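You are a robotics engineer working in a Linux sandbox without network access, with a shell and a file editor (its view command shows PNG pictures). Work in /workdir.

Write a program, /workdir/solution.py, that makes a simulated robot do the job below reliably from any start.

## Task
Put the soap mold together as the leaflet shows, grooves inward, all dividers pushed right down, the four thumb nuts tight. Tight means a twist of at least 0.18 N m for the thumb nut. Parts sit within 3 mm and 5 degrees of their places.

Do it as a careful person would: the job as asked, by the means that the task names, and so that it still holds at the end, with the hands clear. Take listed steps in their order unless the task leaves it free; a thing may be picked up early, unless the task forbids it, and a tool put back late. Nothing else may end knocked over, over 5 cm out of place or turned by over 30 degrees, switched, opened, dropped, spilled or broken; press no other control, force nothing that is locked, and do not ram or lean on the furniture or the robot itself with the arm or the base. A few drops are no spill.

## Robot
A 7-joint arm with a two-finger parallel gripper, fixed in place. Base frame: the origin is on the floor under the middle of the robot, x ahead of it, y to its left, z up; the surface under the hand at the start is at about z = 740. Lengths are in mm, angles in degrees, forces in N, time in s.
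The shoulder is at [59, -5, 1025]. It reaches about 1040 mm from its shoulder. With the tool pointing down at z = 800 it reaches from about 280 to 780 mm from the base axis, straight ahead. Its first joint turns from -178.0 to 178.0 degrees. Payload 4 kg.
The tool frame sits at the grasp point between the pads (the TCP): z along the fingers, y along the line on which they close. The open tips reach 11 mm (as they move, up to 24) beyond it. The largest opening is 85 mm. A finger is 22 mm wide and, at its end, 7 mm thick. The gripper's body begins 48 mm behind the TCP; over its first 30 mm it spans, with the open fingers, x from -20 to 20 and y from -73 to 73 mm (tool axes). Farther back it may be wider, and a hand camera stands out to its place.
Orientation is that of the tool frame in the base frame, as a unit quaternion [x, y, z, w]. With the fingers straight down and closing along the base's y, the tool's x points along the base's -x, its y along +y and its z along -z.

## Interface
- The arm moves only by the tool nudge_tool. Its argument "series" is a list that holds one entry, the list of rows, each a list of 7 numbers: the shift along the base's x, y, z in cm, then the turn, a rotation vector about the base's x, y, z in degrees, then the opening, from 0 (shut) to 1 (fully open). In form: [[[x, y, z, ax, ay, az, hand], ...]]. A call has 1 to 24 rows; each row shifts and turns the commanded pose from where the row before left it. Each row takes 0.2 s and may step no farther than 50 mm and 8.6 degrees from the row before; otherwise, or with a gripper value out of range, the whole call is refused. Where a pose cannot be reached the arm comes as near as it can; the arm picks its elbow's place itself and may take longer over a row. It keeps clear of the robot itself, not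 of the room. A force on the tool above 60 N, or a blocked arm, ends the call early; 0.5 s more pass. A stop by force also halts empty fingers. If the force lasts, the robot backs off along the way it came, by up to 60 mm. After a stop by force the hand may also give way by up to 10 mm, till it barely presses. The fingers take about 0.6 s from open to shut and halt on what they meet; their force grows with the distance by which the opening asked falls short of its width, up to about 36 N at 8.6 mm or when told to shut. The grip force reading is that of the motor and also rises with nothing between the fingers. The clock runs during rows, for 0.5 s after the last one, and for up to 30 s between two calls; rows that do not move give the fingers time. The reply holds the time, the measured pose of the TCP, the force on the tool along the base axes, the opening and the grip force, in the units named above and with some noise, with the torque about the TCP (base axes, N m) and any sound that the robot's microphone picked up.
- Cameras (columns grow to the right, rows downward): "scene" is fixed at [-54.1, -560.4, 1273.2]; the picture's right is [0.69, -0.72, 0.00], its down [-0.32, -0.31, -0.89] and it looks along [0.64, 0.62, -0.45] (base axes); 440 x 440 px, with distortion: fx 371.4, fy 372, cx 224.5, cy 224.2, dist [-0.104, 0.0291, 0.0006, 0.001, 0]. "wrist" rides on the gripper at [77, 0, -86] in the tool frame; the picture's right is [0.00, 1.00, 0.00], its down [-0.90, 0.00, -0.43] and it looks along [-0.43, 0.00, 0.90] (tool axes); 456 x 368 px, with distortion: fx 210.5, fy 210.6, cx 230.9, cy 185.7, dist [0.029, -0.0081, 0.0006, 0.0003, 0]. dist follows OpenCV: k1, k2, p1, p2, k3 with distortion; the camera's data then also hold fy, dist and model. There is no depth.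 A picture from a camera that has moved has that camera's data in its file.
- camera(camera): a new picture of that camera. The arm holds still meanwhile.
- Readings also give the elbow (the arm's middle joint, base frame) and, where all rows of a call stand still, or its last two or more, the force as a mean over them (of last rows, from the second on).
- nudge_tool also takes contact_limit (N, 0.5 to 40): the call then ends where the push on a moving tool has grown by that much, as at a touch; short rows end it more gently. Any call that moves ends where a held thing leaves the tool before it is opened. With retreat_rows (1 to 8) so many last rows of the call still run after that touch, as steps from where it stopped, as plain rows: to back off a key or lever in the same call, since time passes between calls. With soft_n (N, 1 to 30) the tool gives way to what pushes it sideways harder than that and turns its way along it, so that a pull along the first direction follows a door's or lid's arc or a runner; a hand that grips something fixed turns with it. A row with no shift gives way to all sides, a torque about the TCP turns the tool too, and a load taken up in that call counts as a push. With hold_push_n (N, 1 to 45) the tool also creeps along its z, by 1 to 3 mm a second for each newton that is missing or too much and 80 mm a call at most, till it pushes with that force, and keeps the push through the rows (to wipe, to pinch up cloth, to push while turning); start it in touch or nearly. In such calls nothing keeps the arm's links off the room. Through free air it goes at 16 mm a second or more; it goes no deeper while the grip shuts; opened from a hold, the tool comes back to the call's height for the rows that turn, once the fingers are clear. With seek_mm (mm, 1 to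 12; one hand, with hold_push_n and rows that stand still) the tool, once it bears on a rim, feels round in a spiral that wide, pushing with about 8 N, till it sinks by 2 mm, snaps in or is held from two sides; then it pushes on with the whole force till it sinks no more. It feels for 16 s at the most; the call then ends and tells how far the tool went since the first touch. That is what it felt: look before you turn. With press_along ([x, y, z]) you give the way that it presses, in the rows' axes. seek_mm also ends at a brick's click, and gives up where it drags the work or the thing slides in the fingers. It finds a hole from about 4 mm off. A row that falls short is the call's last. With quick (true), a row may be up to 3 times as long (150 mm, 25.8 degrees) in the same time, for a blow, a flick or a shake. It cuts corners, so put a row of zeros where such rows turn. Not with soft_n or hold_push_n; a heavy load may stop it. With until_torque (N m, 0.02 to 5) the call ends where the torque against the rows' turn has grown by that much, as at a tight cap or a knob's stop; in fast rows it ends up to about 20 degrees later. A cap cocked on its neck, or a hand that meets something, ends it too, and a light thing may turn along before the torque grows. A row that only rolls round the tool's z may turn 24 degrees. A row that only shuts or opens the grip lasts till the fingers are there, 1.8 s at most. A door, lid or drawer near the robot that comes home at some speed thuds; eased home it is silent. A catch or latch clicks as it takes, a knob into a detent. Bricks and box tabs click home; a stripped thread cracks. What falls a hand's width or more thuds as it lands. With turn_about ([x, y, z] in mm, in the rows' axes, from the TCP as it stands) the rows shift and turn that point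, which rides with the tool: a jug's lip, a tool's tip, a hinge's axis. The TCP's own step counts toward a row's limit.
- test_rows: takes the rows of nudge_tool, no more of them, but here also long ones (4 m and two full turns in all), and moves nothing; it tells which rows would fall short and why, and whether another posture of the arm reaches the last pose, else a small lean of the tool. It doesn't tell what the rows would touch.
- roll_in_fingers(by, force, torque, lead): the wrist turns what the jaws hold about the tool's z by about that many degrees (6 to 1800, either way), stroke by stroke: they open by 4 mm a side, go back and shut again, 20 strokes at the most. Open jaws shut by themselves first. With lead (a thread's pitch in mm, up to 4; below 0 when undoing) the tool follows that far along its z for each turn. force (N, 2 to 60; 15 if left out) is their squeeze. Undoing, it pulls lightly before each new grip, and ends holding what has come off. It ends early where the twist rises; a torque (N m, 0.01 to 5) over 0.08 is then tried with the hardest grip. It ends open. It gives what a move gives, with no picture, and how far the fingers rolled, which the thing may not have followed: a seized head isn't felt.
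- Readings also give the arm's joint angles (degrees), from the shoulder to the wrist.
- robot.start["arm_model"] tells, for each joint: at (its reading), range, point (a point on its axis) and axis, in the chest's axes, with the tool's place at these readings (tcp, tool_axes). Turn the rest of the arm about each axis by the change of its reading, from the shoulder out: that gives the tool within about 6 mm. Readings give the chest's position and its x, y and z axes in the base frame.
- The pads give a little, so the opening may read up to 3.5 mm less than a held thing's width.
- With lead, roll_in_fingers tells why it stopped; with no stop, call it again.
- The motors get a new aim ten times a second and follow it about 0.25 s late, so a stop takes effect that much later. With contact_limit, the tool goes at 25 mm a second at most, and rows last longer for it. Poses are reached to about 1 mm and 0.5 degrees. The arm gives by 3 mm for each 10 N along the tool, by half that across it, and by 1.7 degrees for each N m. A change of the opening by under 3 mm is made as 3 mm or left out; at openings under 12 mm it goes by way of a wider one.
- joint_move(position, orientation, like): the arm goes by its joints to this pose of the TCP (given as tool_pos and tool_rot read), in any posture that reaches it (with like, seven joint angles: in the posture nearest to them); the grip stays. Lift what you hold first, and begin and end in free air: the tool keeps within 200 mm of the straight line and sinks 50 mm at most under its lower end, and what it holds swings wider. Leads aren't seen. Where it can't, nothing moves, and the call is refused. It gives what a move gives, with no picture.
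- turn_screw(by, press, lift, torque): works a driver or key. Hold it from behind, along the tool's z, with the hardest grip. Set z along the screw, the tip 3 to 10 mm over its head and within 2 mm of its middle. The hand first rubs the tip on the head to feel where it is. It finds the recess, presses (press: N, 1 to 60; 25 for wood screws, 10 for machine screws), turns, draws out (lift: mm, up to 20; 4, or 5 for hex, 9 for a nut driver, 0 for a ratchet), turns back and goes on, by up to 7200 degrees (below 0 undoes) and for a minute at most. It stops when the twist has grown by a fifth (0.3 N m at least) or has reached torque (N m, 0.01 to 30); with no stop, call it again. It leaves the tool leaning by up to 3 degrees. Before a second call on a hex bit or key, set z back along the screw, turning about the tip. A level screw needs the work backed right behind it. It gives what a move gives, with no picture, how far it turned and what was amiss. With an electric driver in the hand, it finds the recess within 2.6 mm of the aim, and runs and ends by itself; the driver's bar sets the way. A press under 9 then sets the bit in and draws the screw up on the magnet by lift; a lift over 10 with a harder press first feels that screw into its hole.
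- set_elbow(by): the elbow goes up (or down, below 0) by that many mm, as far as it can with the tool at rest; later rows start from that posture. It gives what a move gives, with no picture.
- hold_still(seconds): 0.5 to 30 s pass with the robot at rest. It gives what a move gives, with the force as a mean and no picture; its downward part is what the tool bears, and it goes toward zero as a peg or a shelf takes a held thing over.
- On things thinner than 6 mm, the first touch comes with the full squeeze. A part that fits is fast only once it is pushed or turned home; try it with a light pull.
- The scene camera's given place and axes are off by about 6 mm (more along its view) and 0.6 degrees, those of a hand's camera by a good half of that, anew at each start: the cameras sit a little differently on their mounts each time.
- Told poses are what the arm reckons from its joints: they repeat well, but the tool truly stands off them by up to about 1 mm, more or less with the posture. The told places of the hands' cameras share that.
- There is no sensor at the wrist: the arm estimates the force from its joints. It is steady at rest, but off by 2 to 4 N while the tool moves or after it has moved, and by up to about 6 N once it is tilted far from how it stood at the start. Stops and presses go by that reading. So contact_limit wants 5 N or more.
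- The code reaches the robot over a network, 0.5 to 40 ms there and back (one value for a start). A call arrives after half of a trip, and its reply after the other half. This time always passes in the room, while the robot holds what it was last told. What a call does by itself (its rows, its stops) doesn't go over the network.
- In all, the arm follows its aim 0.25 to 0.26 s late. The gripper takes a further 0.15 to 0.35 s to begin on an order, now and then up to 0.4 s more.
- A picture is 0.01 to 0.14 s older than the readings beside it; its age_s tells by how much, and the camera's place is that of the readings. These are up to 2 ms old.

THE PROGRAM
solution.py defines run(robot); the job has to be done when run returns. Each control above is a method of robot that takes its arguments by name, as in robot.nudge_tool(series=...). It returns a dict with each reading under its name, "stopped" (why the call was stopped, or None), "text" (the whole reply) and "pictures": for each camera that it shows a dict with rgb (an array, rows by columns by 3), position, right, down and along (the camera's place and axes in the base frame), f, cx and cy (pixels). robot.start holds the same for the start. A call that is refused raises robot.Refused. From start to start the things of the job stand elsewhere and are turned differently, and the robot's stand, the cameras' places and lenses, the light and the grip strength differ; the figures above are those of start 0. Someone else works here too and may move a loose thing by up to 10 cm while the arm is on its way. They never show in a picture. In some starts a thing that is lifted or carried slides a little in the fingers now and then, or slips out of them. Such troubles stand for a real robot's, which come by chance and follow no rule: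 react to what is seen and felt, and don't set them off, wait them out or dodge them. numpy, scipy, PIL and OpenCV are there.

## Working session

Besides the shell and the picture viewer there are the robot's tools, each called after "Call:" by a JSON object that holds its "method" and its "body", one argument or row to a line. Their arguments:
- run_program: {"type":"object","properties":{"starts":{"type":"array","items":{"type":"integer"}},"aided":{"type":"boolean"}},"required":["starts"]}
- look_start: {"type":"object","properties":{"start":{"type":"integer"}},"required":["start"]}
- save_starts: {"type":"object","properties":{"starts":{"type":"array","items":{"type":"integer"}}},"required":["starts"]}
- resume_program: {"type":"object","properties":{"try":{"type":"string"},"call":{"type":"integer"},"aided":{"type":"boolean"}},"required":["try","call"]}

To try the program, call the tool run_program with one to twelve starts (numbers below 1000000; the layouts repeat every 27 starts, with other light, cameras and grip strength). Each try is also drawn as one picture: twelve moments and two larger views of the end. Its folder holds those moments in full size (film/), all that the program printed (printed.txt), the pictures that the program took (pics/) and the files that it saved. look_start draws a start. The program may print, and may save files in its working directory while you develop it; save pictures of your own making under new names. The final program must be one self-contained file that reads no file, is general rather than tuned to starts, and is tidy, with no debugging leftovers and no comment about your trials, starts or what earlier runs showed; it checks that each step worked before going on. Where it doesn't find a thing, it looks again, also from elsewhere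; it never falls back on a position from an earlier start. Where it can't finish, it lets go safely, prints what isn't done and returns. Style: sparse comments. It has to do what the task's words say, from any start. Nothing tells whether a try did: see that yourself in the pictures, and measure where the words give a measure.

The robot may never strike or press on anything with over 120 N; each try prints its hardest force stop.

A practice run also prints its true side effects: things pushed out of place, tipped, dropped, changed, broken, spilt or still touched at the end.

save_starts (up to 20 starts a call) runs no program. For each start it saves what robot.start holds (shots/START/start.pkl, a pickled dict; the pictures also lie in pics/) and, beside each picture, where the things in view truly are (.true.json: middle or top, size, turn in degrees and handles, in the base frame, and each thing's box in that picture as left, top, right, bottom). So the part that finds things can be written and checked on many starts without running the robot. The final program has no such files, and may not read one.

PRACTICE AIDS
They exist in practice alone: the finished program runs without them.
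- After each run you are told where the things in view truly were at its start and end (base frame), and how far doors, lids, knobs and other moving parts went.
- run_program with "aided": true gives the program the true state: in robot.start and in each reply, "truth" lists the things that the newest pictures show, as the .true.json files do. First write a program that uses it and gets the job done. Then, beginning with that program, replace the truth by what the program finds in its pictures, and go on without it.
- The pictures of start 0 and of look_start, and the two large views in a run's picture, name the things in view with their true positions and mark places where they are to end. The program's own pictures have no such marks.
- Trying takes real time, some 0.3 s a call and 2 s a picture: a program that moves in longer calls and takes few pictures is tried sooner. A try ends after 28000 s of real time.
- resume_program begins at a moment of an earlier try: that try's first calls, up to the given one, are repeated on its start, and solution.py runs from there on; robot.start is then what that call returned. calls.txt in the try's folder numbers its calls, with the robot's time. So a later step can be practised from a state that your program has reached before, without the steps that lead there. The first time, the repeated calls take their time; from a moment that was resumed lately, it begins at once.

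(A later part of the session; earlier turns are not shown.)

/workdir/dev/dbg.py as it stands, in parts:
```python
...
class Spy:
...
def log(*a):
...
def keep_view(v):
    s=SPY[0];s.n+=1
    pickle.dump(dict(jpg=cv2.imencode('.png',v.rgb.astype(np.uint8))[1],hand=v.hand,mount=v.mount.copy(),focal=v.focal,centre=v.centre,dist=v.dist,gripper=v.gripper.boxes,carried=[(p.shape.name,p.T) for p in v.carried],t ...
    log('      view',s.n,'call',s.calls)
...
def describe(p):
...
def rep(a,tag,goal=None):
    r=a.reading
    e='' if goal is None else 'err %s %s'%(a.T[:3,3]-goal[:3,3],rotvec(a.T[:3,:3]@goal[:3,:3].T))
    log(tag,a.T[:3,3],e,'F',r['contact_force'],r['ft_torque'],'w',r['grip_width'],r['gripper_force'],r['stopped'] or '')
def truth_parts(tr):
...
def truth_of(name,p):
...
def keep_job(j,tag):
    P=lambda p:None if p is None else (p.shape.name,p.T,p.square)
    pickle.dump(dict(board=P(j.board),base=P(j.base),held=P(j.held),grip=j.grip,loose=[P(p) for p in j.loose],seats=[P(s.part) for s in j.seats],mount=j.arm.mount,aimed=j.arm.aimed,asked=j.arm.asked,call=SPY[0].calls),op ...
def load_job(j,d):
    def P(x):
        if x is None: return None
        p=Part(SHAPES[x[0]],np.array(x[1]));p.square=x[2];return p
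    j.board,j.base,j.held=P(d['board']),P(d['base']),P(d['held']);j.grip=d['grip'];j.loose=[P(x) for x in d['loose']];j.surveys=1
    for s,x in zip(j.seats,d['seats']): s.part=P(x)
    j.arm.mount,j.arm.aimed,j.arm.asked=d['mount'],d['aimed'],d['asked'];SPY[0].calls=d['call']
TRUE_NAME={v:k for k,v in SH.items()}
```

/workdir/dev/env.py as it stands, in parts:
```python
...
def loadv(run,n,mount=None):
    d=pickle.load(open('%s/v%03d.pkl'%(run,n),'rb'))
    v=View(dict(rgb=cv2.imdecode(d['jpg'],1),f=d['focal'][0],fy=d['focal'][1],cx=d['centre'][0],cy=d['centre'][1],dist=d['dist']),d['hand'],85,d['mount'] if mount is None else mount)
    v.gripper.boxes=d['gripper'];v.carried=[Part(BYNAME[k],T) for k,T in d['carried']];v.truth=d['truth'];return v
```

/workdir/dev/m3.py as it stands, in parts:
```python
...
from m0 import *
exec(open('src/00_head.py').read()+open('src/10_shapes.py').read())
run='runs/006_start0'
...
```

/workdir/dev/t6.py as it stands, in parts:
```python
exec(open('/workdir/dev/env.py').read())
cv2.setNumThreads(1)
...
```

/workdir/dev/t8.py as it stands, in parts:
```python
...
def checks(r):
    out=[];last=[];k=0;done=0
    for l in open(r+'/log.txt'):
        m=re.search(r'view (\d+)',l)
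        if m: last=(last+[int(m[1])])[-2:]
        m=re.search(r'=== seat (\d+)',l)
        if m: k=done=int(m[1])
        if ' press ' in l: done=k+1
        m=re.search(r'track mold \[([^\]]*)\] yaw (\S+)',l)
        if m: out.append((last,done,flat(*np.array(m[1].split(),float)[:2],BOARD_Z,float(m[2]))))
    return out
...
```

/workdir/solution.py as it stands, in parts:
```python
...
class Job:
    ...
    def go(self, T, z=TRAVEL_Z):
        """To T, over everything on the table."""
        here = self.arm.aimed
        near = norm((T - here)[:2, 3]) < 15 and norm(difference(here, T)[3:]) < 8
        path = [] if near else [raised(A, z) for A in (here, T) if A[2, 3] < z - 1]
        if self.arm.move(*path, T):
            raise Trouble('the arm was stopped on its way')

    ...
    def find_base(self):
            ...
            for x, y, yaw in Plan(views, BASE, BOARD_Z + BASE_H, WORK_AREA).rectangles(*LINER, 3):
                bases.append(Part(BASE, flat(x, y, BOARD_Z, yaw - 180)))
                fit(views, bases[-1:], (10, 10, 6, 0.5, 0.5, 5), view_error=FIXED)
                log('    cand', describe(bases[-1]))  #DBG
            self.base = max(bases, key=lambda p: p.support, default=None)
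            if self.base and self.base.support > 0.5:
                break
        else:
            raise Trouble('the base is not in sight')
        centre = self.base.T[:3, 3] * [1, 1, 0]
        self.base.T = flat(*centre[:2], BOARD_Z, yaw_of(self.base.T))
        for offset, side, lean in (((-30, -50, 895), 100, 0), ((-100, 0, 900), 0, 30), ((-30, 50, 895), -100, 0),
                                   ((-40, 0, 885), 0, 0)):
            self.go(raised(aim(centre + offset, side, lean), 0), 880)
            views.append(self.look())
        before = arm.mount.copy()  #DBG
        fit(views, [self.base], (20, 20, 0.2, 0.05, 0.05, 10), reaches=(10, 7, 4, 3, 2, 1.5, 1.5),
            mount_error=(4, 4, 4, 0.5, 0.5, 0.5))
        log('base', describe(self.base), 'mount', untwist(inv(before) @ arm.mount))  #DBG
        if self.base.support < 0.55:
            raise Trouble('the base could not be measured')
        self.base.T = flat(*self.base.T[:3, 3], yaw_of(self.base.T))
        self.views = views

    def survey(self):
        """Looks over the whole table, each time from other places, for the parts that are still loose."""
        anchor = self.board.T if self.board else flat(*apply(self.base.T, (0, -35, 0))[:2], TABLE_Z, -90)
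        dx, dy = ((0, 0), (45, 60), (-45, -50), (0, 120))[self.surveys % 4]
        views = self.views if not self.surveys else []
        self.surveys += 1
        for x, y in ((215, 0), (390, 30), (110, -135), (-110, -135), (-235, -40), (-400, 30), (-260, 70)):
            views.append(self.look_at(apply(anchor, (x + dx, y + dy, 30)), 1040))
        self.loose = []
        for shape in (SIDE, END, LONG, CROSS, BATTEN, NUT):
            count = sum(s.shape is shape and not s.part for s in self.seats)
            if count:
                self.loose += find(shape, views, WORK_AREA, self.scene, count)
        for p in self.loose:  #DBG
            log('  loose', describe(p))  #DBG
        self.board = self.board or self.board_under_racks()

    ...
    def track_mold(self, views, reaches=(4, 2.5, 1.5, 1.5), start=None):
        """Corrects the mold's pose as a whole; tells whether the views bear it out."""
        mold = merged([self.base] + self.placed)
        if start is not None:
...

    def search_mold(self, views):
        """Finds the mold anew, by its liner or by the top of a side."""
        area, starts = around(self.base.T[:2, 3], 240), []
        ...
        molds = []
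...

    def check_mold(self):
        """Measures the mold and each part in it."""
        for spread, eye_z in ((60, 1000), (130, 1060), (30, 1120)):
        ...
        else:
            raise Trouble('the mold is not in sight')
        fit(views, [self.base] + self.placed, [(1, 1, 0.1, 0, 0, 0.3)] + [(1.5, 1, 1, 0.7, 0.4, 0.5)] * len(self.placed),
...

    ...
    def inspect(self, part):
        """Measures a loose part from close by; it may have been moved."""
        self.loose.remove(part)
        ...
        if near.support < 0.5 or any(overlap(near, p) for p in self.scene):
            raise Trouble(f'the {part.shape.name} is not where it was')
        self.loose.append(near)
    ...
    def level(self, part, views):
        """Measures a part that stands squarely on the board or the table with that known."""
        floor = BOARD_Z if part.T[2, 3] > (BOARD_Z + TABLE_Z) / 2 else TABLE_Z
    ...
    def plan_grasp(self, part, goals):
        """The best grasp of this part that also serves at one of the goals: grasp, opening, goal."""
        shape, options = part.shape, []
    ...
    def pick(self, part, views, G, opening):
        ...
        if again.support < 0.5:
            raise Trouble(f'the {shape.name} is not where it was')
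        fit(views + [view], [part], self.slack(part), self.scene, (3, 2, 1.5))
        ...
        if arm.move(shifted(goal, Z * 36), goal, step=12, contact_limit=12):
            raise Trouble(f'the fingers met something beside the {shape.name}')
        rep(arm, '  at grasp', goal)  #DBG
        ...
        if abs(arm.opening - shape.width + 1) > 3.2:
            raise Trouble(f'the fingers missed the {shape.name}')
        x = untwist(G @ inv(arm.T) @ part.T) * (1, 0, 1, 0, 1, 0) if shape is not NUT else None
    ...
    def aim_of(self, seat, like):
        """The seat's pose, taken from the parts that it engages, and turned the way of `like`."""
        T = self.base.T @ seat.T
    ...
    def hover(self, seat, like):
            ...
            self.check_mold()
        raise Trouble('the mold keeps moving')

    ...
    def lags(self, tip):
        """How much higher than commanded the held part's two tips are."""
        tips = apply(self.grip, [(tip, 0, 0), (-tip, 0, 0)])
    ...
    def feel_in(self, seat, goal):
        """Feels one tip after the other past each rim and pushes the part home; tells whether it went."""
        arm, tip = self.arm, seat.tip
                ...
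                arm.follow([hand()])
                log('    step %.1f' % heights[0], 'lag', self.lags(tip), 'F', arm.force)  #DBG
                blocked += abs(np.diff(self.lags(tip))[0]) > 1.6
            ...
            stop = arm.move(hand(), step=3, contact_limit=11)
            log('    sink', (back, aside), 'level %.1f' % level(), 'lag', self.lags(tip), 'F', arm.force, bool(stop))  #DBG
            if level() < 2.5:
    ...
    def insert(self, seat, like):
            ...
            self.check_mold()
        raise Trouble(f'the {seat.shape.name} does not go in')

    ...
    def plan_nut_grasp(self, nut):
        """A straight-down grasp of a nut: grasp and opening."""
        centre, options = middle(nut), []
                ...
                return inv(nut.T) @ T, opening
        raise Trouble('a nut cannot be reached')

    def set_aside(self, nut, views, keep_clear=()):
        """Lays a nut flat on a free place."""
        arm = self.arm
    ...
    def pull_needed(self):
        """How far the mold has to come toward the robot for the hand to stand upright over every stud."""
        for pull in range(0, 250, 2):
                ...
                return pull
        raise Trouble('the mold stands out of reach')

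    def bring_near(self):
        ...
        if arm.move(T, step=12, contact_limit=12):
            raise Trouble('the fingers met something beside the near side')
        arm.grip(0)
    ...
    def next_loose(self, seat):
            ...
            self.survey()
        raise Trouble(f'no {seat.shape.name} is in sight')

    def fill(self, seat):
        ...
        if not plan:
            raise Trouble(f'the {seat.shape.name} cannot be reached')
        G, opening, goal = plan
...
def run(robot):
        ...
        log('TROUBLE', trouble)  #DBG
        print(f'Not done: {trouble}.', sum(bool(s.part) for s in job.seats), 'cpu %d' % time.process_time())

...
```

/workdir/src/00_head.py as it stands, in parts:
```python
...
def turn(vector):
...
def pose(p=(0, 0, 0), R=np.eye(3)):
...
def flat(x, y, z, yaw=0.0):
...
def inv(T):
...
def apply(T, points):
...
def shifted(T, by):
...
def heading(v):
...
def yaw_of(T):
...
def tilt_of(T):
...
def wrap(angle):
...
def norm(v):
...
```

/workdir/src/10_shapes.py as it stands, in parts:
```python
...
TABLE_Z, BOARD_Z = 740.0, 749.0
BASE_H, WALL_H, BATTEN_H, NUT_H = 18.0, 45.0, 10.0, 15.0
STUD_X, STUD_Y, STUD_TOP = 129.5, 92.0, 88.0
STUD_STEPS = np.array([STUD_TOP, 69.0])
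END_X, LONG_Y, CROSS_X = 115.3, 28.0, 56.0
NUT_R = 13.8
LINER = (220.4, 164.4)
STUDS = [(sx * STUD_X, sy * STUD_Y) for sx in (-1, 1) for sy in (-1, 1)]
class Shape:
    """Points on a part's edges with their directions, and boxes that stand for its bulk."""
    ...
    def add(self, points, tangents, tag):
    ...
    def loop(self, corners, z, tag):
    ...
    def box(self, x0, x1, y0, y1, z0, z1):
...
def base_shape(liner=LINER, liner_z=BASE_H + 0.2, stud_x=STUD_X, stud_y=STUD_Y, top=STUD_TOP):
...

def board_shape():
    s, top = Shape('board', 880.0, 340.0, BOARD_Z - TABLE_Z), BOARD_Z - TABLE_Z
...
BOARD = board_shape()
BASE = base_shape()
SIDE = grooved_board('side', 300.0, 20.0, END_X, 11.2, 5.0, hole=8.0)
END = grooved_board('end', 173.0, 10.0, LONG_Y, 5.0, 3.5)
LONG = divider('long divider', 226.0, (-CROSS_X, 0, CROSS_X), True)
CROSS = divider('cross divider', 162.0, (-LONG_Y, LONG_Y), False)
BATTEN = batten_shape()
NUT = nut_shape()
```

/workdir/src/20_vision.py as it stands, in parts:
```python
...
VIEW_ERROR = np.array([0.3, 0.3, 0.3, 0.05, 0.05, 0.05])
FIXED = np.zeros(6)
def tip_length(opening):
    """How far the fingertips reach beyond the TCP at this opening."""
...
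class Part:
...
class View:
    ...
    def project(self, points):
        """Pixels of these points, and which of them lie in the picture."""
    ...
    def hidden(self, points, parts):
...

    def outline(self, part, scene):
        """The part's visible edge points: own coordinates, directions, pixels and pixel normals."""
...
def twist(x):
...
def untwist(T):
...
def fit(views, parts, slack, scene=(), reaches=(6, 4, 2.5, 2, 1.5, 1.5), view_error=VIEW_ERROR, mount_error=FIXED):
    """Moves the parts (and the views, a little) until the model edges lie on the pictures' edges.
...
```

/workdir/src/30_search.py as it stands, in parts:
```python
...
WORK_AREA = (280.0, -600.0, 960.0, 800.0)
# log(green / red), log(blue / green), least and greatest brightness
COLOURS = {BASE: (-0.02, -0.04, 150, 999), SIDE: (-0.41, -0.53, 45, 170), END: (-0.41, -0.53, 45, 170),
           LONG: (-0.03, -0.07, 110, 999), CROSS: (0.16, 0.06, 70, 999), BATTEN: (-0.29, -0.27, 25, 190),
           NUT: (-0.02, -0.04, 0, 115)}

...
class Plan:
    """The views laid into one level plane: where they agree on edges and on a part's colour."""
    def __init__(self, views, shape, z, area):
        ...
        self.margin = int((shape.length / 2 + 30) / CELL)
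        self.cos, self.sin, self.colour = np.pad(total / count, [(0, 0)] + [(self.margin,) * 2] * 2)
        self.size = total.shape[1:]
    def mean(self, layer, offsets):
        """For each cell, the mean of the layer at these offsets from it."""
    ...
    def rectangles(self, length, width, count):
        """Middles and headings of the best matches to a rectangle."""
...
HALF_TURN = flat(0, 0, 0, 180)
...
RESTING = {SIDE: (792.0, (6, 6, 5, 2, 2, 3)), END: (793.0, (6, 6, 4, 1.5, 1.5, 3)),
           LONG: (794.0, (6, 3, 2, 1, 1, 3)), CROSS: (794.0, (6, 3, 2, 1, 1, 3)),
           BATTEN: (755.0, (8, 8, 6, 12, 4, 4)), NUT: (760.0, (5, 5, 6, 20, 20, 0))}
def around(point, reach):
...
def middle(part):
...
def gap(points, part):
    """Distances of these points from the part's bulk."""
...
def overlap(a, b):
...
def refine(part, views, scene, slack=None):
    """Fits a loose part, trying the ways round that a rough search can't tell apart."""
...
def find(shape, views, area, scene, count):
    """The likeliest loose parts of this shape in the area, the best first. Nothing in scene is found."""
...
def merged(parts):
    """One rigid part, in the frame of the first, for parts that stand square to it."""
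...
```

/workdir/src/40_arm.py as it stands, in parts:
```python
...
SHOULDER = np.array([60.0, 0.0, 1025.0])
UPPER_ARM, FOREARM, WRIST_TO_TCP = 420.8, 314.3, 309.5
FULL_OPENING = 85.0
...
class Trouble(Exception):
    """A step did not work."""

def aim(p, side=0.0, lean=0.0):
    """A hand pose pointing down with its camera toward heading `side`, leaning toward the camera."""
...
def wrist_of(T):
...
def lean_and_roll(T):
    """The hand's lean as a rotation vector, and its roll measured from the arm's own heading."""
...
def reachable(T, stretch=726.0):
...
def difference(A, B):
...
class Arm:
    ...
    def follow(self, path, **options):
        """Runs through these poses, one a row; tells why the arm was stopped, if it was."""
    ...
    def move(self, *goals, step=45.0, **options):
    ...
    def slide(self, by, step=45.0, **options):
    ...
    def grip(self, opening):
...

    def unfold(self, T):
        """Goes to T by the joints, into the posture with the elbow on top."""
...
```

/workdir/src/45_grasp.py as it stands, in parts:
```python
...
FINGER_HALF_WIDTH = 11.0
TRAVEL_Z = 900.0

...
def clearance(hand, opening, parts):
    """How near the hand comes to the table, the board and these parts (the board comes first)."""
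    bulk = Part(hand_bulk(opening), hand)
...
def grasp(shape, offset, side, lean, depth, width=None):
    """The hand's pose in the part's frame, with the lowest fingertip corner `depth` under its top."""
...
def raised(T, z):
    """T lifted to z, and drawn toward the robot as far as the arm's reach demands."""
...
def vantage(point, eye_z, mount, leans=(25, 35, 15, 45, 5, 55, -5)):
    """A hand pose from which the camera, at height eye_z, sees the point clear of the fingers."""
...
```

```bash
cd /workdir; cp -r src src_013; python3 - <<'E'
import re
def sub(f,a,b,n=1):
    s=open(f).read(); assert s.count(a)>=1,(f,a); open(f,'w').write(s.replace(a,b) if n==0 else s.replace(a,b,n))
# shapes
s=open('src/10_shapes.py').read()
i,j=s.index('def board_shape'),s.index('BASE = base_shape()')
s=s[:i]+'''def blocks(name, boxes):
    s = Shape(name, 0, 0, 0)
    for x0, x1, y0, y1, z0, z1 in boxes:
        s.box(x0, x1, y0, y1, z0, z1)
        s.loop([(x0, y0), (x1, y0), (x1, y1), (x0, y1)], z1, 'top')
    return s


# in the frame of the board's top, whose y points away from the robot
BOARD = blocks('board', [(-440, 440, -170, 170, TABLE_Z - BOARD_Z, 0)])
RACKS = blocks('racks', [(x0, x1, s * y - 8, s * y + 8, 0, 13) for x0, x1, y in ((180, 372, 68), (-375, -290, 60))
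                         for s in (-1, 1)])
RACK_SLOTS = {'end': (-355, -310), 'long divider': (200, 238), 'cross divider': (276, 314, 352)}
TABLE_AREA = (-560, -235, 600, 195)
POSTS = blocks('studs', [(x - 3, x + 3, y - 3, y + 3, 0, STUD_TOP) for x, y in STUDS])
'''+s[j:]
open('src/10_shapes.py','w').write(s)
# search
sub('src/30_search.py','''COLOURS = {BASE: (-0.02, -0.04, 150, 999), SIDE: (-0.41, -0.53, 45, 170), END: (-0.41, -0.53, 45, 170),
           LONG: (-0.03, -0.07, 110, 999), CROSS: (0.16, 0.06, 70, 999), BATTEN: (-0.29, -0.27, 25, 190),
           NUT: (-0.02, -0.04, 0, 115)}''','''COLOURS = {BASE: (-0.02, -0.04, 150, 999), SIDE: (-0.38, -0.47, 45, 170), END: (-0.38, -0.47, 45, 170),
           LONG: (-0.01, -0.03, 110, 999), CROSS: (0.16, 0.07, 70, 999), BATTEN: (-0.28, -0.23, 25, 190),
           NUT: (0.0, 0.0, 0, 100)}''')
sub('src/30_search.py',"[(0, 0)] + [(self.margin,) * 2] * 2)","[(0, 0)] + [(self.margin,) * 2] * 2, 'edge')")
sub('src/40_arm.py','''    def unfold(''','''    def roll(self, by, torque):
        """Screws what is between the fingers; gives the angle rolled and whether it came to the torque."""
        self.reading = self.robot.roll_in_fingers(by=by, force=15, torque=torque, lead=float(np.sign(by)))
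        self.aimed, self.asked = self.T, self.opening
        log('  roll', by, self.reading['fingers rolled'], self.reading['stopped'], self.T[:3, 3], lean_and_roll(self.T)[1])  #DBG
        return self.reading['fingers rolled'], 'torque' in (self.reading['stopped'] or '')

    def unfold(''')
sub('src/45_grasp.py','TRAVEL_Z = 900.0','TRAVEL_Z = 915.0')
sub('src/45_grasp.py','the table, the board and these parts (the board comes first)','the table and these parts')
E
cat > src/50_job.py <<'E'


# ---------------------------------------------------------------- the mold

class Seat:
    """Where a part belongs on the base.

    rims are the heights over that at which its tips, `tip` from its middle, must find an opening; rest is
    a place beside the seat where it can be pressed level; lead keeps a tip off the bottom of its groove.
    """

    def __init__(self, shape, place, rest, rims, tip=0.0, lead=0.0):
        self.shape, self.T, self.rest, self.rims, self.tip, self.lead = shape, flat(*place), rest, rims, tip, lead
        self.part = None


def seats():
    top, both = BASE_H + WALL_H, (-1, 1)
    return ([Seat(SIDE, (0, s * STUD_Y, BASE_H, 90 + 90 * s), (12, 0, STUD_TOP - BASE_H), STUD_STEPS - BASE_H, STUD_X)
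             for s in both]
            + [Seat(END, (s * END_X, 0, BASE_H, 90 * s), (0, 13, WALL_H), [WALL_H], END.length / 2, 1.2) for s in both]
            + [Seat(LONG, (0, -s * LONG_Y, BASE_H, 90 + 90 * s), (0, STUD_Y - LONG_Y, WALL_H), [WALL_H], LONG.length / 2, 1.0)
               for s in both]
            + [Seat(CROSS, (s * CROSS_X, 0, BASE_H, 90), (6, 12, WALL_H), [WALL_H], CROSS.length / 2, 0.5) for s in (0, -1, 1)]
            + [Seat(BATTEN, (s * STUD_X, 0, top, 90), (0, 65 * s, 0), STUD_STEPS - top, STUD_Y) for s in both]
            + [Seat(NUT, (x, y, top + BATTEN_H), (0, -0.45 * y, 0), [NUT_H]) for x, y in (STUDS[i] for i in (0, 3, 1, 2))])


# offsets (along the part, away from the blocked tip; across it) that are tried in turn
GROOVE_FEELERS = [(0, 0), (0.3, 0.7), (0.3, -0.7), (0.9, 0), (0.9, 1.4), (0.9, -1.4), (1.7, 0.4), (1.7, -0.4), (1.2, 2.1),
                  (1.2, -2.1), (2.5, 1), (2.5, -1), (2.7, 0), (1.5, 2.8), (1.5, -2.8), (-1, 0), (3.5, 0.5), (3.5, -0.5)]
HOLE_FEELERS = [(0, 0)] + [(r * np.cos(a), r * np.sin(a)) for r, count, first in ((1.3, 6, 0), (2.4, 6, 0.5), (2.6, 6, 0), (3.6, 12, 0.5))
                           for a in (np.argsort(np.arange(count) % 2, kind='stable') + first) * 2 * np.pi / count]
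WIGGLES = [(0, 0)] + [(s * b, s * a) for b, a in ((0, 0.6), (0.7, 0), (0, 1.2), (0.7, 0.9), (0.7, -0.9), (1.4, 0))
                      for s in (1, -1)]
THREAD_H = 6.0
TORQUE = 0.3


def headroom(shape):
    """The clearance under a carried part that allows for its sliding down in the fingers."""
    return min(shape.height, 32) + 12


class Job:
    def __init__(self, robot):
        self.arm, self.seats = Arm(robot), seats()
        self.board = self.base = None
        self.held = self.grip = self.full_grip = self.origin = None
        self.loose, self.views, self.surveys, self.white = [], [], 0, np.ones(3, np.float32)

    @property
    def placed(self):
        return [s.part for s in self.seats if s.part]

    @property
    def scene(self):
        return [self.base] + self.placed + self.loose

    def obstacles(self, but=None):
        return [Part(BOARD, self.board), Part(RACKS, self.board), Part(POSTS, self.base.T)] + [
            p for p in self.scene if p is not but]

    # ------------------------------------------------------------ moving and looking

    def go(self, T, z=TRAVEL_Z):
        """To T, over everything on the table."""
        here = self.arm.aimed
        near = norm((T - here)[:2, 3]) < 15 and norm(difference(here, T)[3:]) < 8
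        path = [] if near else [raised(A, z) for A in (here, T) if A[2, 3] < z - 1]
        if self.arm.move(*path, T):
            raise Trouble('the arm was stopped on its way')
        self.check_held()

    def look_at(self, point, eye_z=1000.0):
        if self.board is not None:
            point = apply(self.board, np.clip(apply(inv(self.board), point), (-480, -250, 0), (540, 130, 100)))
        if self.held:
            self.go(vantage(point, eye_z + 70, self.arm.mount, (10, 0)))
        else:
            self.arm.asked = FULL_OPENING
            self.go(vantage(point, eye_z, self.arm.mount))
        return self.look()

    def look(self):
        view = self.arm.look()
        view.soft *= self.white
        if self.held:
            self.held.T = view.hand @ self.grip
            view.carried = [Part(self.held.shape, self.held.T)]
        keep_view(view)  #DBG
        return view

    def find_base(self):
        """Finds the base, and corrects the camera's mount and colours on it."""
        arm = self.arm
        arm.unfold(aim((500, 80, 1020), 0, 25))
        views = [self.look()]
        for y in (None, -150, 330):
            if y is not None:
                views.append(self.look_at(np.array([650, y, BOARD_Z]), 1120))
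            bases = []
            for x, y, yaw in Plan(views, BASE, BOARD_Z + BASE_H, WORK_AREA).rectangles(*LINER, 3):
                bases.append(Part(BASE, flat(x, y, BOARD_Z, yaw - 180)))
                fit(views, bases[-1:], (10, 10, 6, 0.5, 0.5, 5), view_error=FIXED)
                log('    cand', describe(bases[-1]))  #DBG
            self.base = max(bases, key=lambda p: p.support, default=None)
            if self.base and self.base.support > 0.5:
                break
        else:
            raise Trouble('the base is not in sight')
        centre = self.base.T[:3, 3] * [1, 1, 0]
        self.base.T = flat(*centre[:2], BOARD_Z, yaw_of(self.base.T))
        for offset, side, lean in (((-30, -50, 895), 100, 0), ((-100, 0, 900), 0, 30), ((-30, 50, 895), -100, 0),
                                   ((-40, 0, 885), 0, 0)):
            self.go(raised(aim(centre + offset, side, lean), 0), 880)
            views.append(self.look())
        before = arm.mount.copy()  #DBG
        fit(views, [self.base], (20, 20, 0.2, 0.05, 0.05, 10), reaches=(10, 7, 4, 3, 2, 1.5, 1.5),
            mount_error=(4, 4, 4, 0.5, 0.5, 0.5))
        log('base', describe(self.base), 'mount', untwist(inv(before) @ arm.mount))  #DBG
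        if self.base.support < 0.55:
            raise Trouble('the base could not be measured')
        self.base.T = flat(*self.base.T[:3, 3], yaw_of(self.base.T))
        liner = apply(self.base.T, [(x, y, BASE_H) for x in (-70, 0, 70) for y in (-50, 0, 50)])
        self.white = 220 / np.median(np.vstack([v.colours(liner, []) for v in views]), axis=0).astype(np.float32)
        for view in views:
            view.soft *= self.white
        self.views = views

    def survey(self):
        """Looks over the whole table, each time from other places, for the parts that are still loose."""
        anchor = flat(*apply(self.base.T, (0, -35, 0))[:2], BOARD_Z, -90) if self.board is None else self.board
        dx, dy = ((0, 0), (45, 60), (-45, -50), (0, 100))[self.surveys % 4]
        views = [] if self.surveys else self.views
        self.surveys += 1
        for x, y in ((215, 0), (410, 30), (110, -135), (-110, -135), (-235, -40), (-400, 30), (-260, 70)):
            views.append(self.look_at(apply(anchor, (x + dx, y + dy, 20)), 1040))
        self.loose = []
        for shape in (END, LONG, CROSS, SIDE, BATTEN, NUT):
            if shape is SIDE and self.board is None:
                self.board = self.board_under_racks()
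            count = sum(s.shape is shape and not s.part for s in self.seats)
            if count:
                self.loose += find(shape, views, self.table_area(), self.scene, count)
        for p in self.loose:  #DBG
            log('  loose', describe(p))  #DBG

    def table_area(self):
        if self.board is None:
            return WORK_AREA
        corners = apply(self.board, [(x, y, 0) for x in TABLE_AREA[::2] for y in TABLE_AREA[1::2]])[:, :2]
        return (*np.sort(corners, axis=0)[:2].mean(0), *np.sort(corners, axis=0)[2:].mean(0))

    def board_under_racks(self):
        boards = [flat(*p.T[:2, 3], BOARD_Z, wrap(2 * yaw_of(p.T)) / 2 - 90) @ flat(-slot, 0, 0)
                  for p in self.loose for slot in RACK_SLOTS[p.shape.name]]

        def misfit(T):
            return sum(min(20, *(norm(apply(T, (x, 0, 0))[:2] - p.T[:2, 3]) for x in RACK_SLOTS[p.shape.name]))
                       for p in self.loose)
        return min(boards, key=misfit) if len(self.loose) > 2 else None

    def shift_mold(self, T):
        change = flat(*T[:2, 3], BOARD_Z, yaw_of(T)) @ inv(self.base.T)
        for part in [self.base] + self.placed:
            part.T = change @ part.T

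    def drawn_mold(self):
        """The mold so far as one rigid part, with everything exactly in its seat."""
        return merged([self.base] + [Part(s.shape, self.base.T @ s.T) for s in self.seats if s.part])

    def track_mold(self, views, start=None):
        """Corrects the mold's pose as a whole; tells whether the views bear it out."""
        mold = self.drawn_mold()
        if start is not None:
            mold.T = start
        fit(views, [mold], (5, 5, 0.1, 0.05, 0.05, 2), self.loose, (4, 2.5, 1.5, 1.5))
        log('  track', describe(mold), 'moved', untwist(inv(self.base.T) @ mold.T))  #DBG
        if mold.support > 0.5:
            self.shift_mold(mold.T)
        return mold.support > 0.5

    def search_mold(self, views):
        """Finds the mold anew, by its liner or by the top of a side."""
        area, starts = around(self.base.T[:2, 3], 240), []
        if self.seats[0].part:
            for x, y, yaw in Plan(views, SIDE, BOARD_Z + BASE_H + WALL_H, area).rectangles(SIDE.length, SIDE.width, 4):
                starts += [flat(x, y, BOARD_Z, yaw - 180) @ flat(0, s * STUD_Y, 0) for s in (-1, 1)]
        for x, y, yaw in Plan(views, BASE, BOARD_Z + BASE_H, area).rectangles(*LINER, 2):
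            starts.append(flat(x, y, BOARD_Z, yaw - 180))
        molds = [Part(self.drawn_mold().shape, T) for T in starts]
        for mold in molds:
            fit(views, [mold], (10, 10, 0.5, 0.05, 0.05, 4), reaches=(6, 4, 2.5, 1.5), view_error=FIXED)
            log('    cand', describe(mold))  #DBG
        return bool(molds) and self.track_mold(views, max(molds, key=lambda p: p.support).T)

    def mold_views(self, spread=60, eye_z=1000):
        points = [apply(self.base.T, (x, -10, 60)) for x in (-spread, spread)]
        return [self.look_at(p, eye_z) for p in sorted(points, key=lambda p: norm(p - self.arm.aimed[:3, 3]))]

    def check_mold(self):
        """Measures the mold and each part in it."""
        for spread, eye_z in ((60, 1000), (130, 1060), (30, 1120)):
            views = self.mold_views(spread, eye_z)
            if self.track_mold(views):
                break
            if self.search_mold(views):
                views = self.mold_views()
                if self.track_mold(views):
                    break
        else:
            raise Trouble('the mold is not in sight')
        for seat in self.seats:
            if seat.part:
                seat.part.T = self.base.T @ seat.T
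        fit(views, [self.base] + self.placed, [(1, 1, 0.1, 0, 0, 0.3)] + [
            (1, 0.7, 1.5, 0.7, 0.5 * (p.shape is not NUT), 0.3 * (p.shape is not NUT)) for p in self.placed],
            self.loose, (3, 2, 1.5, 1.5))
        log('   base', describe(self.base))  #DBG
        log('   high', *['%.1f/%.2f' % (self.excess(s), s.part.support) for s in self.seats if s.part])  #DBG
        if not self.held:  #DBG
            for side in (90, -90):  #DBG
                self.go(raised(aim(apply(self.base.T, (0, -10, 150)), side), 0), 890)  #DBG
                self.look()  #DBG
            log('   extra')  #DBG

    def excess(self, seat):
        """How far the higher tip of a placed part stands above its seat."""
        T = inv(self.base.T @ seat.T) @ seat.part.T
        return T[2, 3] + abs(T[2, 0]) * seat.shape.length / 2

    def mold_stayed(self, view):
        mold = merged([self.base] + self.placed)
        fit([view], [mold], (5, 5, 0.1, 0.05, 0.05, 2), self.loose, view_error=2 * VIEW_ERROR)
        moved = untwist(inv(self.base.T) @ mold.T)
        log('  stayed', describe(mold), 'moved', moved)  #DBG
        return mold.support > 0.4 and norm(moved[:2]) < 3.5 and abs(moved[5]) < 1

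    def inspect(self, part):
        """Measures a loose part from close by; it may have been moved."""
        self.loose.remove(part)
        along, across = part.T[:3, 0] * [1, 1, 0] * 0.15 * part.shape.length, part.T[:3, 1] * [1, 1, 0] * 35
        if part.shape is NUT:
            along, across = X * 15, Y * 50
        points = sorted((middle(part) + s * (along + across) for s in (-1, 1)),
                        key=lambda p: norm(p - self.arm.aimed[:3, 3]))
        views = [self.look_at(p, 985) for p in points]
        near = refine(part, views, self.scene)
        log('  near', describe(near))  #DBG
        if near.support < 0.75:
            area = np.clip(around(middle(part), 130), self.table_area()[:2] * 2, self.table_area()[2:] * 2)
            others = [p for p in find(part.shape, views, area, self.scene, 1) if p.support > near.support + 0.05]
            near = others[0] if others else near
        if near.support < 0.5 or any(overlap(near, p) for p in self.scene):
            raise Trouble(f'the {part.shape.name} is not where it was')
        self.loose.append(near)
        if norm(middle(near) - middle(part)) > 40:
            return self.inspect(near)
        self.level(near, views)
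        return near, views

    def level(self, part, views):
        """Measures a part that stands squarely on the board or the table with that known."""
        floor = BOARD_Z if part.T[2, 3] > (BOARD_Z + TABLE_Z) / 2 else TABLE_Z
        steep = {NUT: 8, BATTEN: 1.5}.get(part.shape, 2)
        part.square = tilt_of(part.T) < steep and abs(part.T[2, 3] - floor) < 3
        if part.square:
            part.T = flat(*middle(part)[:2], floor, yaw_of(part.T))
        fit(views, [part], self.slack(part), self.scene, (2.5, 1.5, 1.5))
        log('  level', describe(part), part.square)  #DBG

    @staticmethod
    def slack(part):
        return (4, 4, 0.3, 0.05, 0.05, 2 * (part.shape is not NUT)) if part.square else RESTING[part.shape][1]

    # ------------------------------------------------------------ picking and laying down

    def has_room(self, hand):
        """Whether the hand and the wrist stay over the table."""
        ends = apply(inv(self.board), apply(hand, [(0, 0, 0), (0, 0, -WRIST_TO_TCP)]))
        return ends[:, 0].min() > TABLE_AREA[0] + 35 and ends[:, 0].max() < TABLE_AREA[2] and ends[:, 1].max() < TABLE_AREA[3]

    def plan_grasp(self, part, goals):
        """The best grasp of this part that also serves at one of the goals: grasp, opening, goal."""
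        shape, options = part.shape, []
        offsets = {SIDE: (35, 0, -35), BATTEN: (0, -30, 30, -55, 55)}.get(shape, (0,))
        depths = (8.5, 7, 5.5, 4) if shape is BATTEN else (32, 26, 20)
        leans = (0, 10, 20, -10) if shape is CROSS else (0, 10, 20, 30, 40, 50, -10, -20)
        for side, lean, offset, depth, goal in product((0, 180), leans, offsets, depths, goals):
            G = grasp(shape, offset, side, lean, depth)
            ends = [part.T @ G, goal @ G]
            if all(reachable(shifted(T, Z * z)) for T in ends for z in (0, 45)) and reachable(shifted(ends[1], Z * 90)):
                cost = (abs(lean) * (1 if lean > 0 else 2) + 0.3 * abs(offset - offsets[0]) + 40 * (1 - depth / depths[0])
                        + sum(0.1 * abs(lean_and_roll(T)[1]) + max(0, norm(wrist_of(T)) - 705) for T in ends))
                options.append((cost, G, goal))
        others = self.obstacles(part)
        for _, G, goal in sorted(options, key=lambda o: o[0]):
            if self.has_room(part.T @ G) and clearance(goal @ G, shape.width + 12, [Part(POSTS, self.base.T)]) > 4:
                for opening in (shape.width + 16, shape.width + 9):
                    if clearance(part.T @ G, opening, others) > 0.7:
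                        return G, opening, goal
        return None

    def plan_nut_grasp(self, nut):
        """A straight-down grasp of a nut: grasp and opening."""
        centre, options = middle(nut), []
        ways = range(-90, 91, 15) if nut.square else heading(nut.T[:3, 2]) + np.array([0, 180])
        floor = nut.T[2, 3] + 3.5 if nut.square else BOARD_Z - 1
        for way, opening, higher in product(ways, (42, 37), (0, 2, 4, 6)):
            T = aim((*centre[:2], floor + higher + tip_length(NUT.width) - 1), way)
            if reachable(T) and reachable(shifted(T, Z * 45)) and self.has_room(T):
                options.append((0.1 * abs(wrap(way)) + 3 * higher - opening, T, opening))
        others = self.obstacles(nut)
        for _, T, opening in sorted(options, key=lambda o: o[0]):
            if clearance(T, opening, others) > 1.5:
                if nut.square:
                    nut.T = flat(*nut.T[:3, 3], yaw_of(T))
                return inv(nut.T) @ T, opening
        raise Trouble('a nut cannot be reached')

    def pick(self, part, views, G, opening):
        arm, shape = self.arm, part.shape
        arm.asked = max(opening, 50)
        self.go(shifted(part.T @ G, Z * 45))
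        view, again = self.look(), Part(shape, part.T)
        fit([view], [again], (2, 2, 0.5, 0.2, 0.2, 0.5), [p for p in self.scene if p is not part], (4, 2.5, 1.5), FIXED)
        log('  above', describe(again))  #DBG
        if again.support < 0.5:
            raise Trouble(f'the {shape.name} is not where it was')
        fit(views + [view], [part], self.slack(part), self.scene, (3, 2, 1.5))
        part.T = arm.T @ inv(view.hand) @ part.T
        log('  found', describe(part))  #DBG
        arm.grip(opening)
        goal = part.T @ G
        if arm.move(shifted(goal, Z * 36), goal, step=12, contact_limit=12):
            raise Trouble(f'the fingers met something beside the {shape.name}')
        arm.grip(0)
        rep(arm, '  gripped', goal)  #DBG
        if abs(arm.opening - shape.width + 1) > 3.2:
            raise Trouble(f'the fingers missed the {shape.name}')
        self.loose.remove(part)
        self.held, self.origin, self.full_grip = part, part.T, inv(G)
        # the pads square the part and set it in the middle; only along it and in height is it as it was seen
        self.grip = inv(G) @ twist(untwist(G @ inv(arm.T) @ part.T) * (1, 0, 1, 0, 1, 0))
        arm.slide(Z * 45, step=15)
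        self.check_held()

    def check_held(self):
        if self.held and self.arm.opening < max(1.5, self.held.shape.width - 5):
            part, self.held = self.held, None
            raise Dropped(f'the {part.shape.name} slipped out of the fingers')

    def release(self, rise=50):
        arm, part = self.arm, self.held
        arm.slide(Z * max(0.0, arm.T[2, 3] - arm.aimed[2, 3] - 1))
        part.T, self.held = arm.T @ self.grip, None
        arm.grip(arm.opening + 12)
        arm.move(raised(arm.aimed, arm.aimed[2, 3] + rise), step=20)
        return part

    def free_places(self, shape, near, others):
        """Poses on the board with room for this shape and the fingers, the best first."""
        deep = int(170 - max(30, 0.4 * shape.length))
        spots = apply(self.board, [(x, y, 0) for x in range(-410, 411, 10) for y in range(-deep, min(deep, 100) + 1, 10)])
        spine = np.linspace(-0.5, 0.5, 9)[:, None] * (shape.length - shape.width) * self.board[:3, 1] + Z * 8
        room = np.min([gap(spots[:, None] + spine, p).min(1) + 10 * (p.shape is RACKS)
                       for p in others if p.shape is not BOARD], axis=0) - shape.width / 2
        cost = np.linalg.norm(spots - near, axis=1) + 40 * np.maximum(0, 35 - room)
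        return [flat(*spots[i], yaw_of(self.board) + 90) for i in np.argsort(cost) if room[i] > 12]

    def lay_down(self, place):
        """Lowers the held part on to a place; a rack's slot is felt for."""
        arm, shape = self.arm, self.held.shape
        self.go(shifted(place, Z * headroom(shape)) @ inv(self.grip))
        for aside in (0, 0.8, -0.8, 1.6, -1.6, 0) if shape.name in RACK_SLOTS else (0,):
            T = place @ flat(0, aside, 0) @ inv(self.grip)
            arm.move(shifted(T, Z * (arm.aimed[2, 3] + 3 * bool(aside) - T[2, 3])))
            arm.move(shifted(T, -Z * 4), step=5, contact_limit=7)
            if arm.T[2, 3] < T[2, 3] + 6:
                break
        rep(arm, '  laid down', T)  #DBG
        part = self.release(headroom(shape) + 6)
        part.T = flat(*middle(part)[:2], place[2, 3], yaw_of(place)) if shape is NUT else place
        self.loose.append(part)

    def put_back(self, keep_clear=()):
        """Frees the hand: the held part goes back to its rack, or on to a free place."""
        shape, near = self.held.shape, self.origin[:3, 3]
        if shape.name in RACK_SLOTS:
            return self.lay_down(self.origin)
        turns = [pose(), HALF_TURN]
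        if shape is NUT:
            hand = aim((0, 0, 0), 0, 50 if tilt_of(self.origin) > 52 else 0)
            turns, near = [hand @ self.grip], near + X * 150 * (tilt_of(self.origin) > 52)
            lowest = min(apply(turns[0], NUT.points)[:, 2].min(),
                         apply(hand, [(x, 0, tip_length(NUT.width)) for x in (-11, 11)])[:, 2].min() - 1)
            turns[0] = shifted(turns[0], -np.r_[apply(turns[0], Z * NUT_H / 2)[:2], lowest])
        for place in self.free_places(shape, near, self.obstacles() + list(keep_clear)):
            for T in (place @ R for R in turns):
                if all(reachable(shifted(T, Z * z) @ inv(self.grip), 705) for z in (0, 110)):
                    return self.lay_down(T)
        self.lay_down(self.origin)

    def set_aside(self, nut, views, keep_clear=()):
        """Lays a nut flat on a free place."""
        self.pick(nut, views, *self.plan_nut_grasp(nut))
        self.put_back(keep_clear)
        nut.T = flat(*nut.T[:2, 3], BOARD_Z)

    def bring_handy(self, part, views, goals):
        """Moves a side or a batten to a place from which one grasp takes it to its seat."""
        for place in self.free_places(part.shape, goals[0][:3, 3], self.obstacles(part))[:150:6]:
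            plan = self.plan_grasp(part, [place, place @ HALF_TURN])
            if plan and norm(plan[2][:3, 3] - part.T[:3, 3]) > 20:
                self.pick(part, views, *plan[:2])
                return self.lay_down(plan[2])
        raise Trouble(f'the {part.shape.name} cannot be reached')

    def pull_needed(self):
        """How far the mold has to come toward the robot for the hand to stand upright over every stud."""
        for pull in range(0, 250, 2):
            studs = apply(self.base.T, [(x, y - pull, STUD_TOP + 40) for x, y in STUDS])
            if (all(norm(wrist_of(aim(p))) < (724 if pull == 0 else 719) for p in studs)
                    and apply(inv(self.board), studs)[:, 1].max() < (145 if pull == 0 else 130)):
                return pull
        raise Trouble('the mold stands out of reach')

    def bring_near(self):
        pull, arm = self.pull_needed(), self.arm
        if not pull:
            return
        swept = Part(BASE, self.base.T @ flat(0, -pull, 0))
        log('pull', pull)  #DBG
        for _ in range(8):
            nuts = [p for p in self.loose if p.shape is NUT and gap(middle(p), swept) < NUT_R + 14]
            if not nuts:
                break
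            self.set_aside(*self.inspect(nuts[0]), [swept])
        self.check_mold()
        side = self.seats[0].part
        T = min((side.T @ grasp(SIDE, CROSS_X / 2, way, 0, 22) for way in (0, 180)), key=lambda T: abs(lean_and_roll(T)[1]))
        arm.asked = SIDE.width + 18
        self.go(shifted(T, Z * 40))
        if arm.move(T, step=12, contact_limit=12):
            raise Trouble('the fingers met something beside the near side')
        arm.grip(0)
        start = arm.T
        arm.slide(-self.base.T[:3, 1] * (pull + 1), step=6)
        rep(arm, '  pulled', arm.aimed)  #DBG
        self.shift_mold(shifted(self.base.T, (arm.T - start)[:3, 3] * [1, 1, 0]))
        arm.move(arm.T)
        arm.grip(SIDE.width + 18)
        arm.slide(Z * 50, step=20)
        self.check_mold()

    # ------------------------------------------------------------ seating

    def aim_of(self, seat, like):
        """The seat's pose, taken from the parts that it engages, and turned the way of `like`."""
        T = self.base.T @ seat.T
        holders = {END: (SIDE, [(s * END_X, 5, 0) for s in (-1, 1)]), LONG: (END, [(s * LONG_Y, 1.5, 0) for s in (-1, 1)]),
                   CROSS: (LONG, [(s * CROSS_X, 0, 0) for s in (-1, 0, 1)])}
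        if seat.shape in holders:
            shape, marks = holders[seat.shape]
            a, b = (min(apply(p.T, np.add(marks, Z * 0.8 * WALL_H)), key=lambda w: norm(w - T[:3, 3]))
                    for p in self.placed if p.shape is shape)
            skew = wrap(2 * (heading(b - a) - yaw_of(T))) / 2
            T = flat(*(a + b)[:2] / 2, T[2, 3], yaw_of(T) + skew * (0.3 if seat.shape is CROSS else 1))
        if seat.shape is SIDE:
            T = T @ flat(0, -0.3, 0)
        if seat.shape is NUT:
            return flat(*T[:3, 3], heading(T[:3, 3] - SHOULDER))
        return T if T[:3, 0] @ like[:3, 0] > 0 else T @ HALF_TURN

    def rest_of(self, seat, goal):
        return shifted(goal, (self.base.T @ seat.T)[:3, :3] @ seat.rest)

    def hover(self, seat, like):
        """Brings the held part over its rest and checks that the mold is there; gives the seat's pose."""
        for _ in range(4):
            goal = self.aim_of(seat, like)
            if not reachable(shifted(goal, Z * (seat.rims[0] + 5)) @ inv(self.grip), 732):
                raise Trouble('the mold has been moved out of reach')
            T = shifted(self.rest_of(seat, goal), Z * headroom(seat.shape)) @ inv(self.grip)
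            self.go(raised(T, 0), max(TRAVEL_Z, T[2, 3]))
            view = self.look()
            log('   true', truth_of(TRUE_NAME[seat.shape], self.held.T[:3, 3]), 'mine', middle(self.held))  #DBG
            if self.mold_stayed(view):
                return goal
            self.check_mold()
        raise Trouble('the mold keeps moving')

    def pivot(self, angle):
        """Takes into account that the held part has turned between the pads."""
        shape, hand = self.held.shape, inv(self.grip)
        z = shape.height - min(16, shape.height / 2)
        pinch = hand[:3, 3] + hand[:3, 2] * (z - hand[2, 3]) / hand[2, 2]
        self.grip = self.grip @ pose(pinch, turn(Y * angle)) @ pose(-pinch)

    def settle(self, rest):
        """Presses the held part level on a rest, which tells how it sits in the fingers; mends a slid grip."""
        arm, shape = self.arm, self.held.shape
        for _ in range(3):
            T = rest @ inv(self.grip)
            arm.move(shifted(T, Z * min(arm.aimed[2, 3] - T[2, 3], headroom(shape) - 5)))
            touched = arm.move(shifted(T, -Z * 10), step=5, contact_limit=10)
            self.check_held()
            if not touched:
                return False
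            arm.slide(-Z * 6, step=3)
            x = untwist(inv(arm.T @ self.grip) @ rest)
            self.pivot(x[4])
            self.grip = self.grip @ flat(0, 0, rest[2, 3] - (arm.T @ self.grip)[2, 3])
            slid = (inv(self.grip) - inv(self.full_grip))[2, 3]
            log('   settle', x, 'slid %.1f' % slid, 'F', arm.force)  #DBG
            arm.move(shifted(arm.T, -Z * 0.5))
            if slid < min(10, shape.height / 3):
                arm.slide(Z * 5)
                return True
            arm.grip(max(shape.width + 6, 12.5))
            arm.slide(-Z * (slid - 1), step=5, contact_limit=8)
            arm.grip(0)
            self.grip = self.grip @ flat(0, 0, rest[2, 3] - (arm.T @ self.grip)[2, 3])
            log('   REGRIP', arm.opening)  #DBG
            self.check_held()
            arm.slide(Z * 5)
        return False

    def straighten(self, seat):
        """After a failed try: levels an end or cross divider on a side's top, and looks how far along it is held."""
        if seat.shape in (END, CROSS):
            rests = [self.base.T @ flat(0, -STUD_Y, BASE_H + WALL_H, yaw) for yaw in (0, 180)]
            rest = min(rests, key=lambda T: abs(lean_and_roll(T @ inv(self.grip))[1]))
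            self.go(shifted(rest, Z * headroom(seat.shape)) @ inv(self.grip))
            self.settle(rest)

    def lags(self, tip):
        """How much higher than commanded the held part's two tips are."""
        tips = apply(self.grip, [(tip, 0, 0), (-tip, 0, 0)])
        return (apply(self.arm.T, tips) - apply(self.arm.aimed, tips))[:, 2]

    def height_over(self, goal):
        return (self.arm.T @ self.grip)[2, 3] - goal[2, 3]

    def feel_in(self, seat, goal):
        """Feels one tip after the other past each rim and pushes the part home; tells whether it went."""
        arm, tip = self.arm, seat.tip
        along, across, heights = 0.0, np.zeros(2), np.full(2, seat.rims[0] + 4.0)

        def hand():
            slope = np.degrees(np.array([0, heights[1] - heights[0], across[0] - across[1]]) / (2 * tip))
            return goal @ pose((along, across.mean(), heights.mean()), turn(slope)) @ inv(self.grip)

        def passes(i, rim, path):
            for depth, limit in ((3.3, 1.6), (min(6.0, rim - 1), 1.1)):
                for heights[i] in rim - depth + np.array([2.6, 0])[not path:]:
                    path.append(hand())
                arm.follow(path)
                path, lag = [], self.lags(tip)[i]
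                log('    feel', rim, i, depth, np.array([along, across[i]]), 'lag', self.lags(tip), 'F', arm.force, arm.reading['ft_torque'])  #DBG
                if lag > limit:
                    self.pivot(np.degrees(max(0.0, depth - lag - 0.4) / tip) * (2 * i - 1))
                    return False
            return True

        arm.move(shifted(arm.aimed, Z * max(0.0, hand()[2, 3] - arm.aimed[2, 3])), hand(), step=15)
        first = 0 if (goal @ inv(self.grip))[:3, 0] @ goal[:3, 0] > 0 else 1
        for rim in seat.rims:
            heights[:] = rim + 2.5
            if arm.move(hand(), step=5, contact_limit=10):
                return False
            for i in (first, 1 - first):
                away = 2 * i - 1
                centre = (seat.lead * away if seat.lead else along, across[i])
                for back, aside in GROOVE_FEELERS if seat.lead else HOLE_FEELERS:
                    heights[i] = rim + 2
                    lifted = hand()
                    along, across[i] = centre[0] + back * away, centre[1] + aside
                    if passes(i, rim, [lifted, hand(), hand()]):
                        break
                else:
                    return False
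            along, blocked = 0.0 if seat.lead else along, 0
            for heights[:] in np.arange(rim - 8, max(rim - 13, 1), -2):
                arm.follow([hand()])
                log('    step %.1f' % heights[0], 'lag', self.lags(tip), 'F', arm.force, arm.reading['ft_torque'])  #DBG
                blocked += self.lags(tip).max() > 1.5
            if blocked > 1:
                return False
        centre = (along, across.copy())
        for back, aside in WIGGLES:
            heights[:] = self.height_over(goal) + 2 * bool(back or aside)
            along, across = centre[0] + back, centre[1] + aside
            arm.follow([hand()] * 2)
            heights[:] = -4
            arm.move(hand(), step=3, contact_limit=11)
            log('    sink', (back, aside), 'level %.1f' % self.height_over(goal), 'lag', self.lags(tip), 'F', arm.force)  #DBG
            if self.height_over(goal) < 3:
                arm.move(shifted(arm.T, -Z * 10), step=3)
                log('    press', 'level %.1f' % self.height_over(goal), 'lag', self.lags(tip), 'F', arm.force)  #DBG
                if self.height_over(goal) < 1.5:
                    return True
        return False

    def feel_on(self, seat, goal):
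        """Feels the held nut over the stud's tip and down to the thread; tells whether it went."""
        arm, rim = self.arm, seat.rims[0]

        def hand(offset, height):
            return goal @ flat(*offset, height) @ inv(self.grip)

        last = (0, 0)
        arm.move(shifted(arm.aimed, Z * (rim + 4 - self.height_over(goal))), hand(last, rim + 4), step=15)
        for offset in HOLE_FEELERS:
            arm.follow([hand(last, rim + 2)] + [hand(offset, rim + z) for z in (2, 2, -1, -4)])
            last = offset
            log('    feel nut', np.array(offset), 'level %.1f' % self.height_over(goal), 'F', arm.force)  #DBG
            if self.height_over(goal) < rim - 2.2:
                arm.move(hand(offset, THREAD_H - 3), step=2)
                log('    thread', 'level %.1f' % self.height_over(goal), 'F', arm.force)  #DBG
                if self.height_over(goal) < THREAD_H + 2:
                    return True
        return False

    def insert(self, seat, like):
        """Brings the held part into its seat, a nut only on to its thread; gives the seat's pose."""
        for attempt in range(5):
            if attempt:
                self.straighten(seat)
            goal = self.hover(seat, like)
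            if self.settle(self.rest_of(seat, goal)) and (self.feel_on if seat.shape is NUT else self.feel_in)(seat, goal):
                return goal
            self.look()  #DBG
            log('   FAILED', truth_of(TRUE_NAME[seat.shape], self.held.T[:3, 3]), 'mine', middle(self.held))  #DBG
            self.check_held()
            self.arm.slide(Z * (seat.rims[0] + 25 - self.height_over(goal)), step=8)
            self.check_mold()
        raise Trouble(f'the {seat.shape.name} does not go in')

    def press_down(self, seat):
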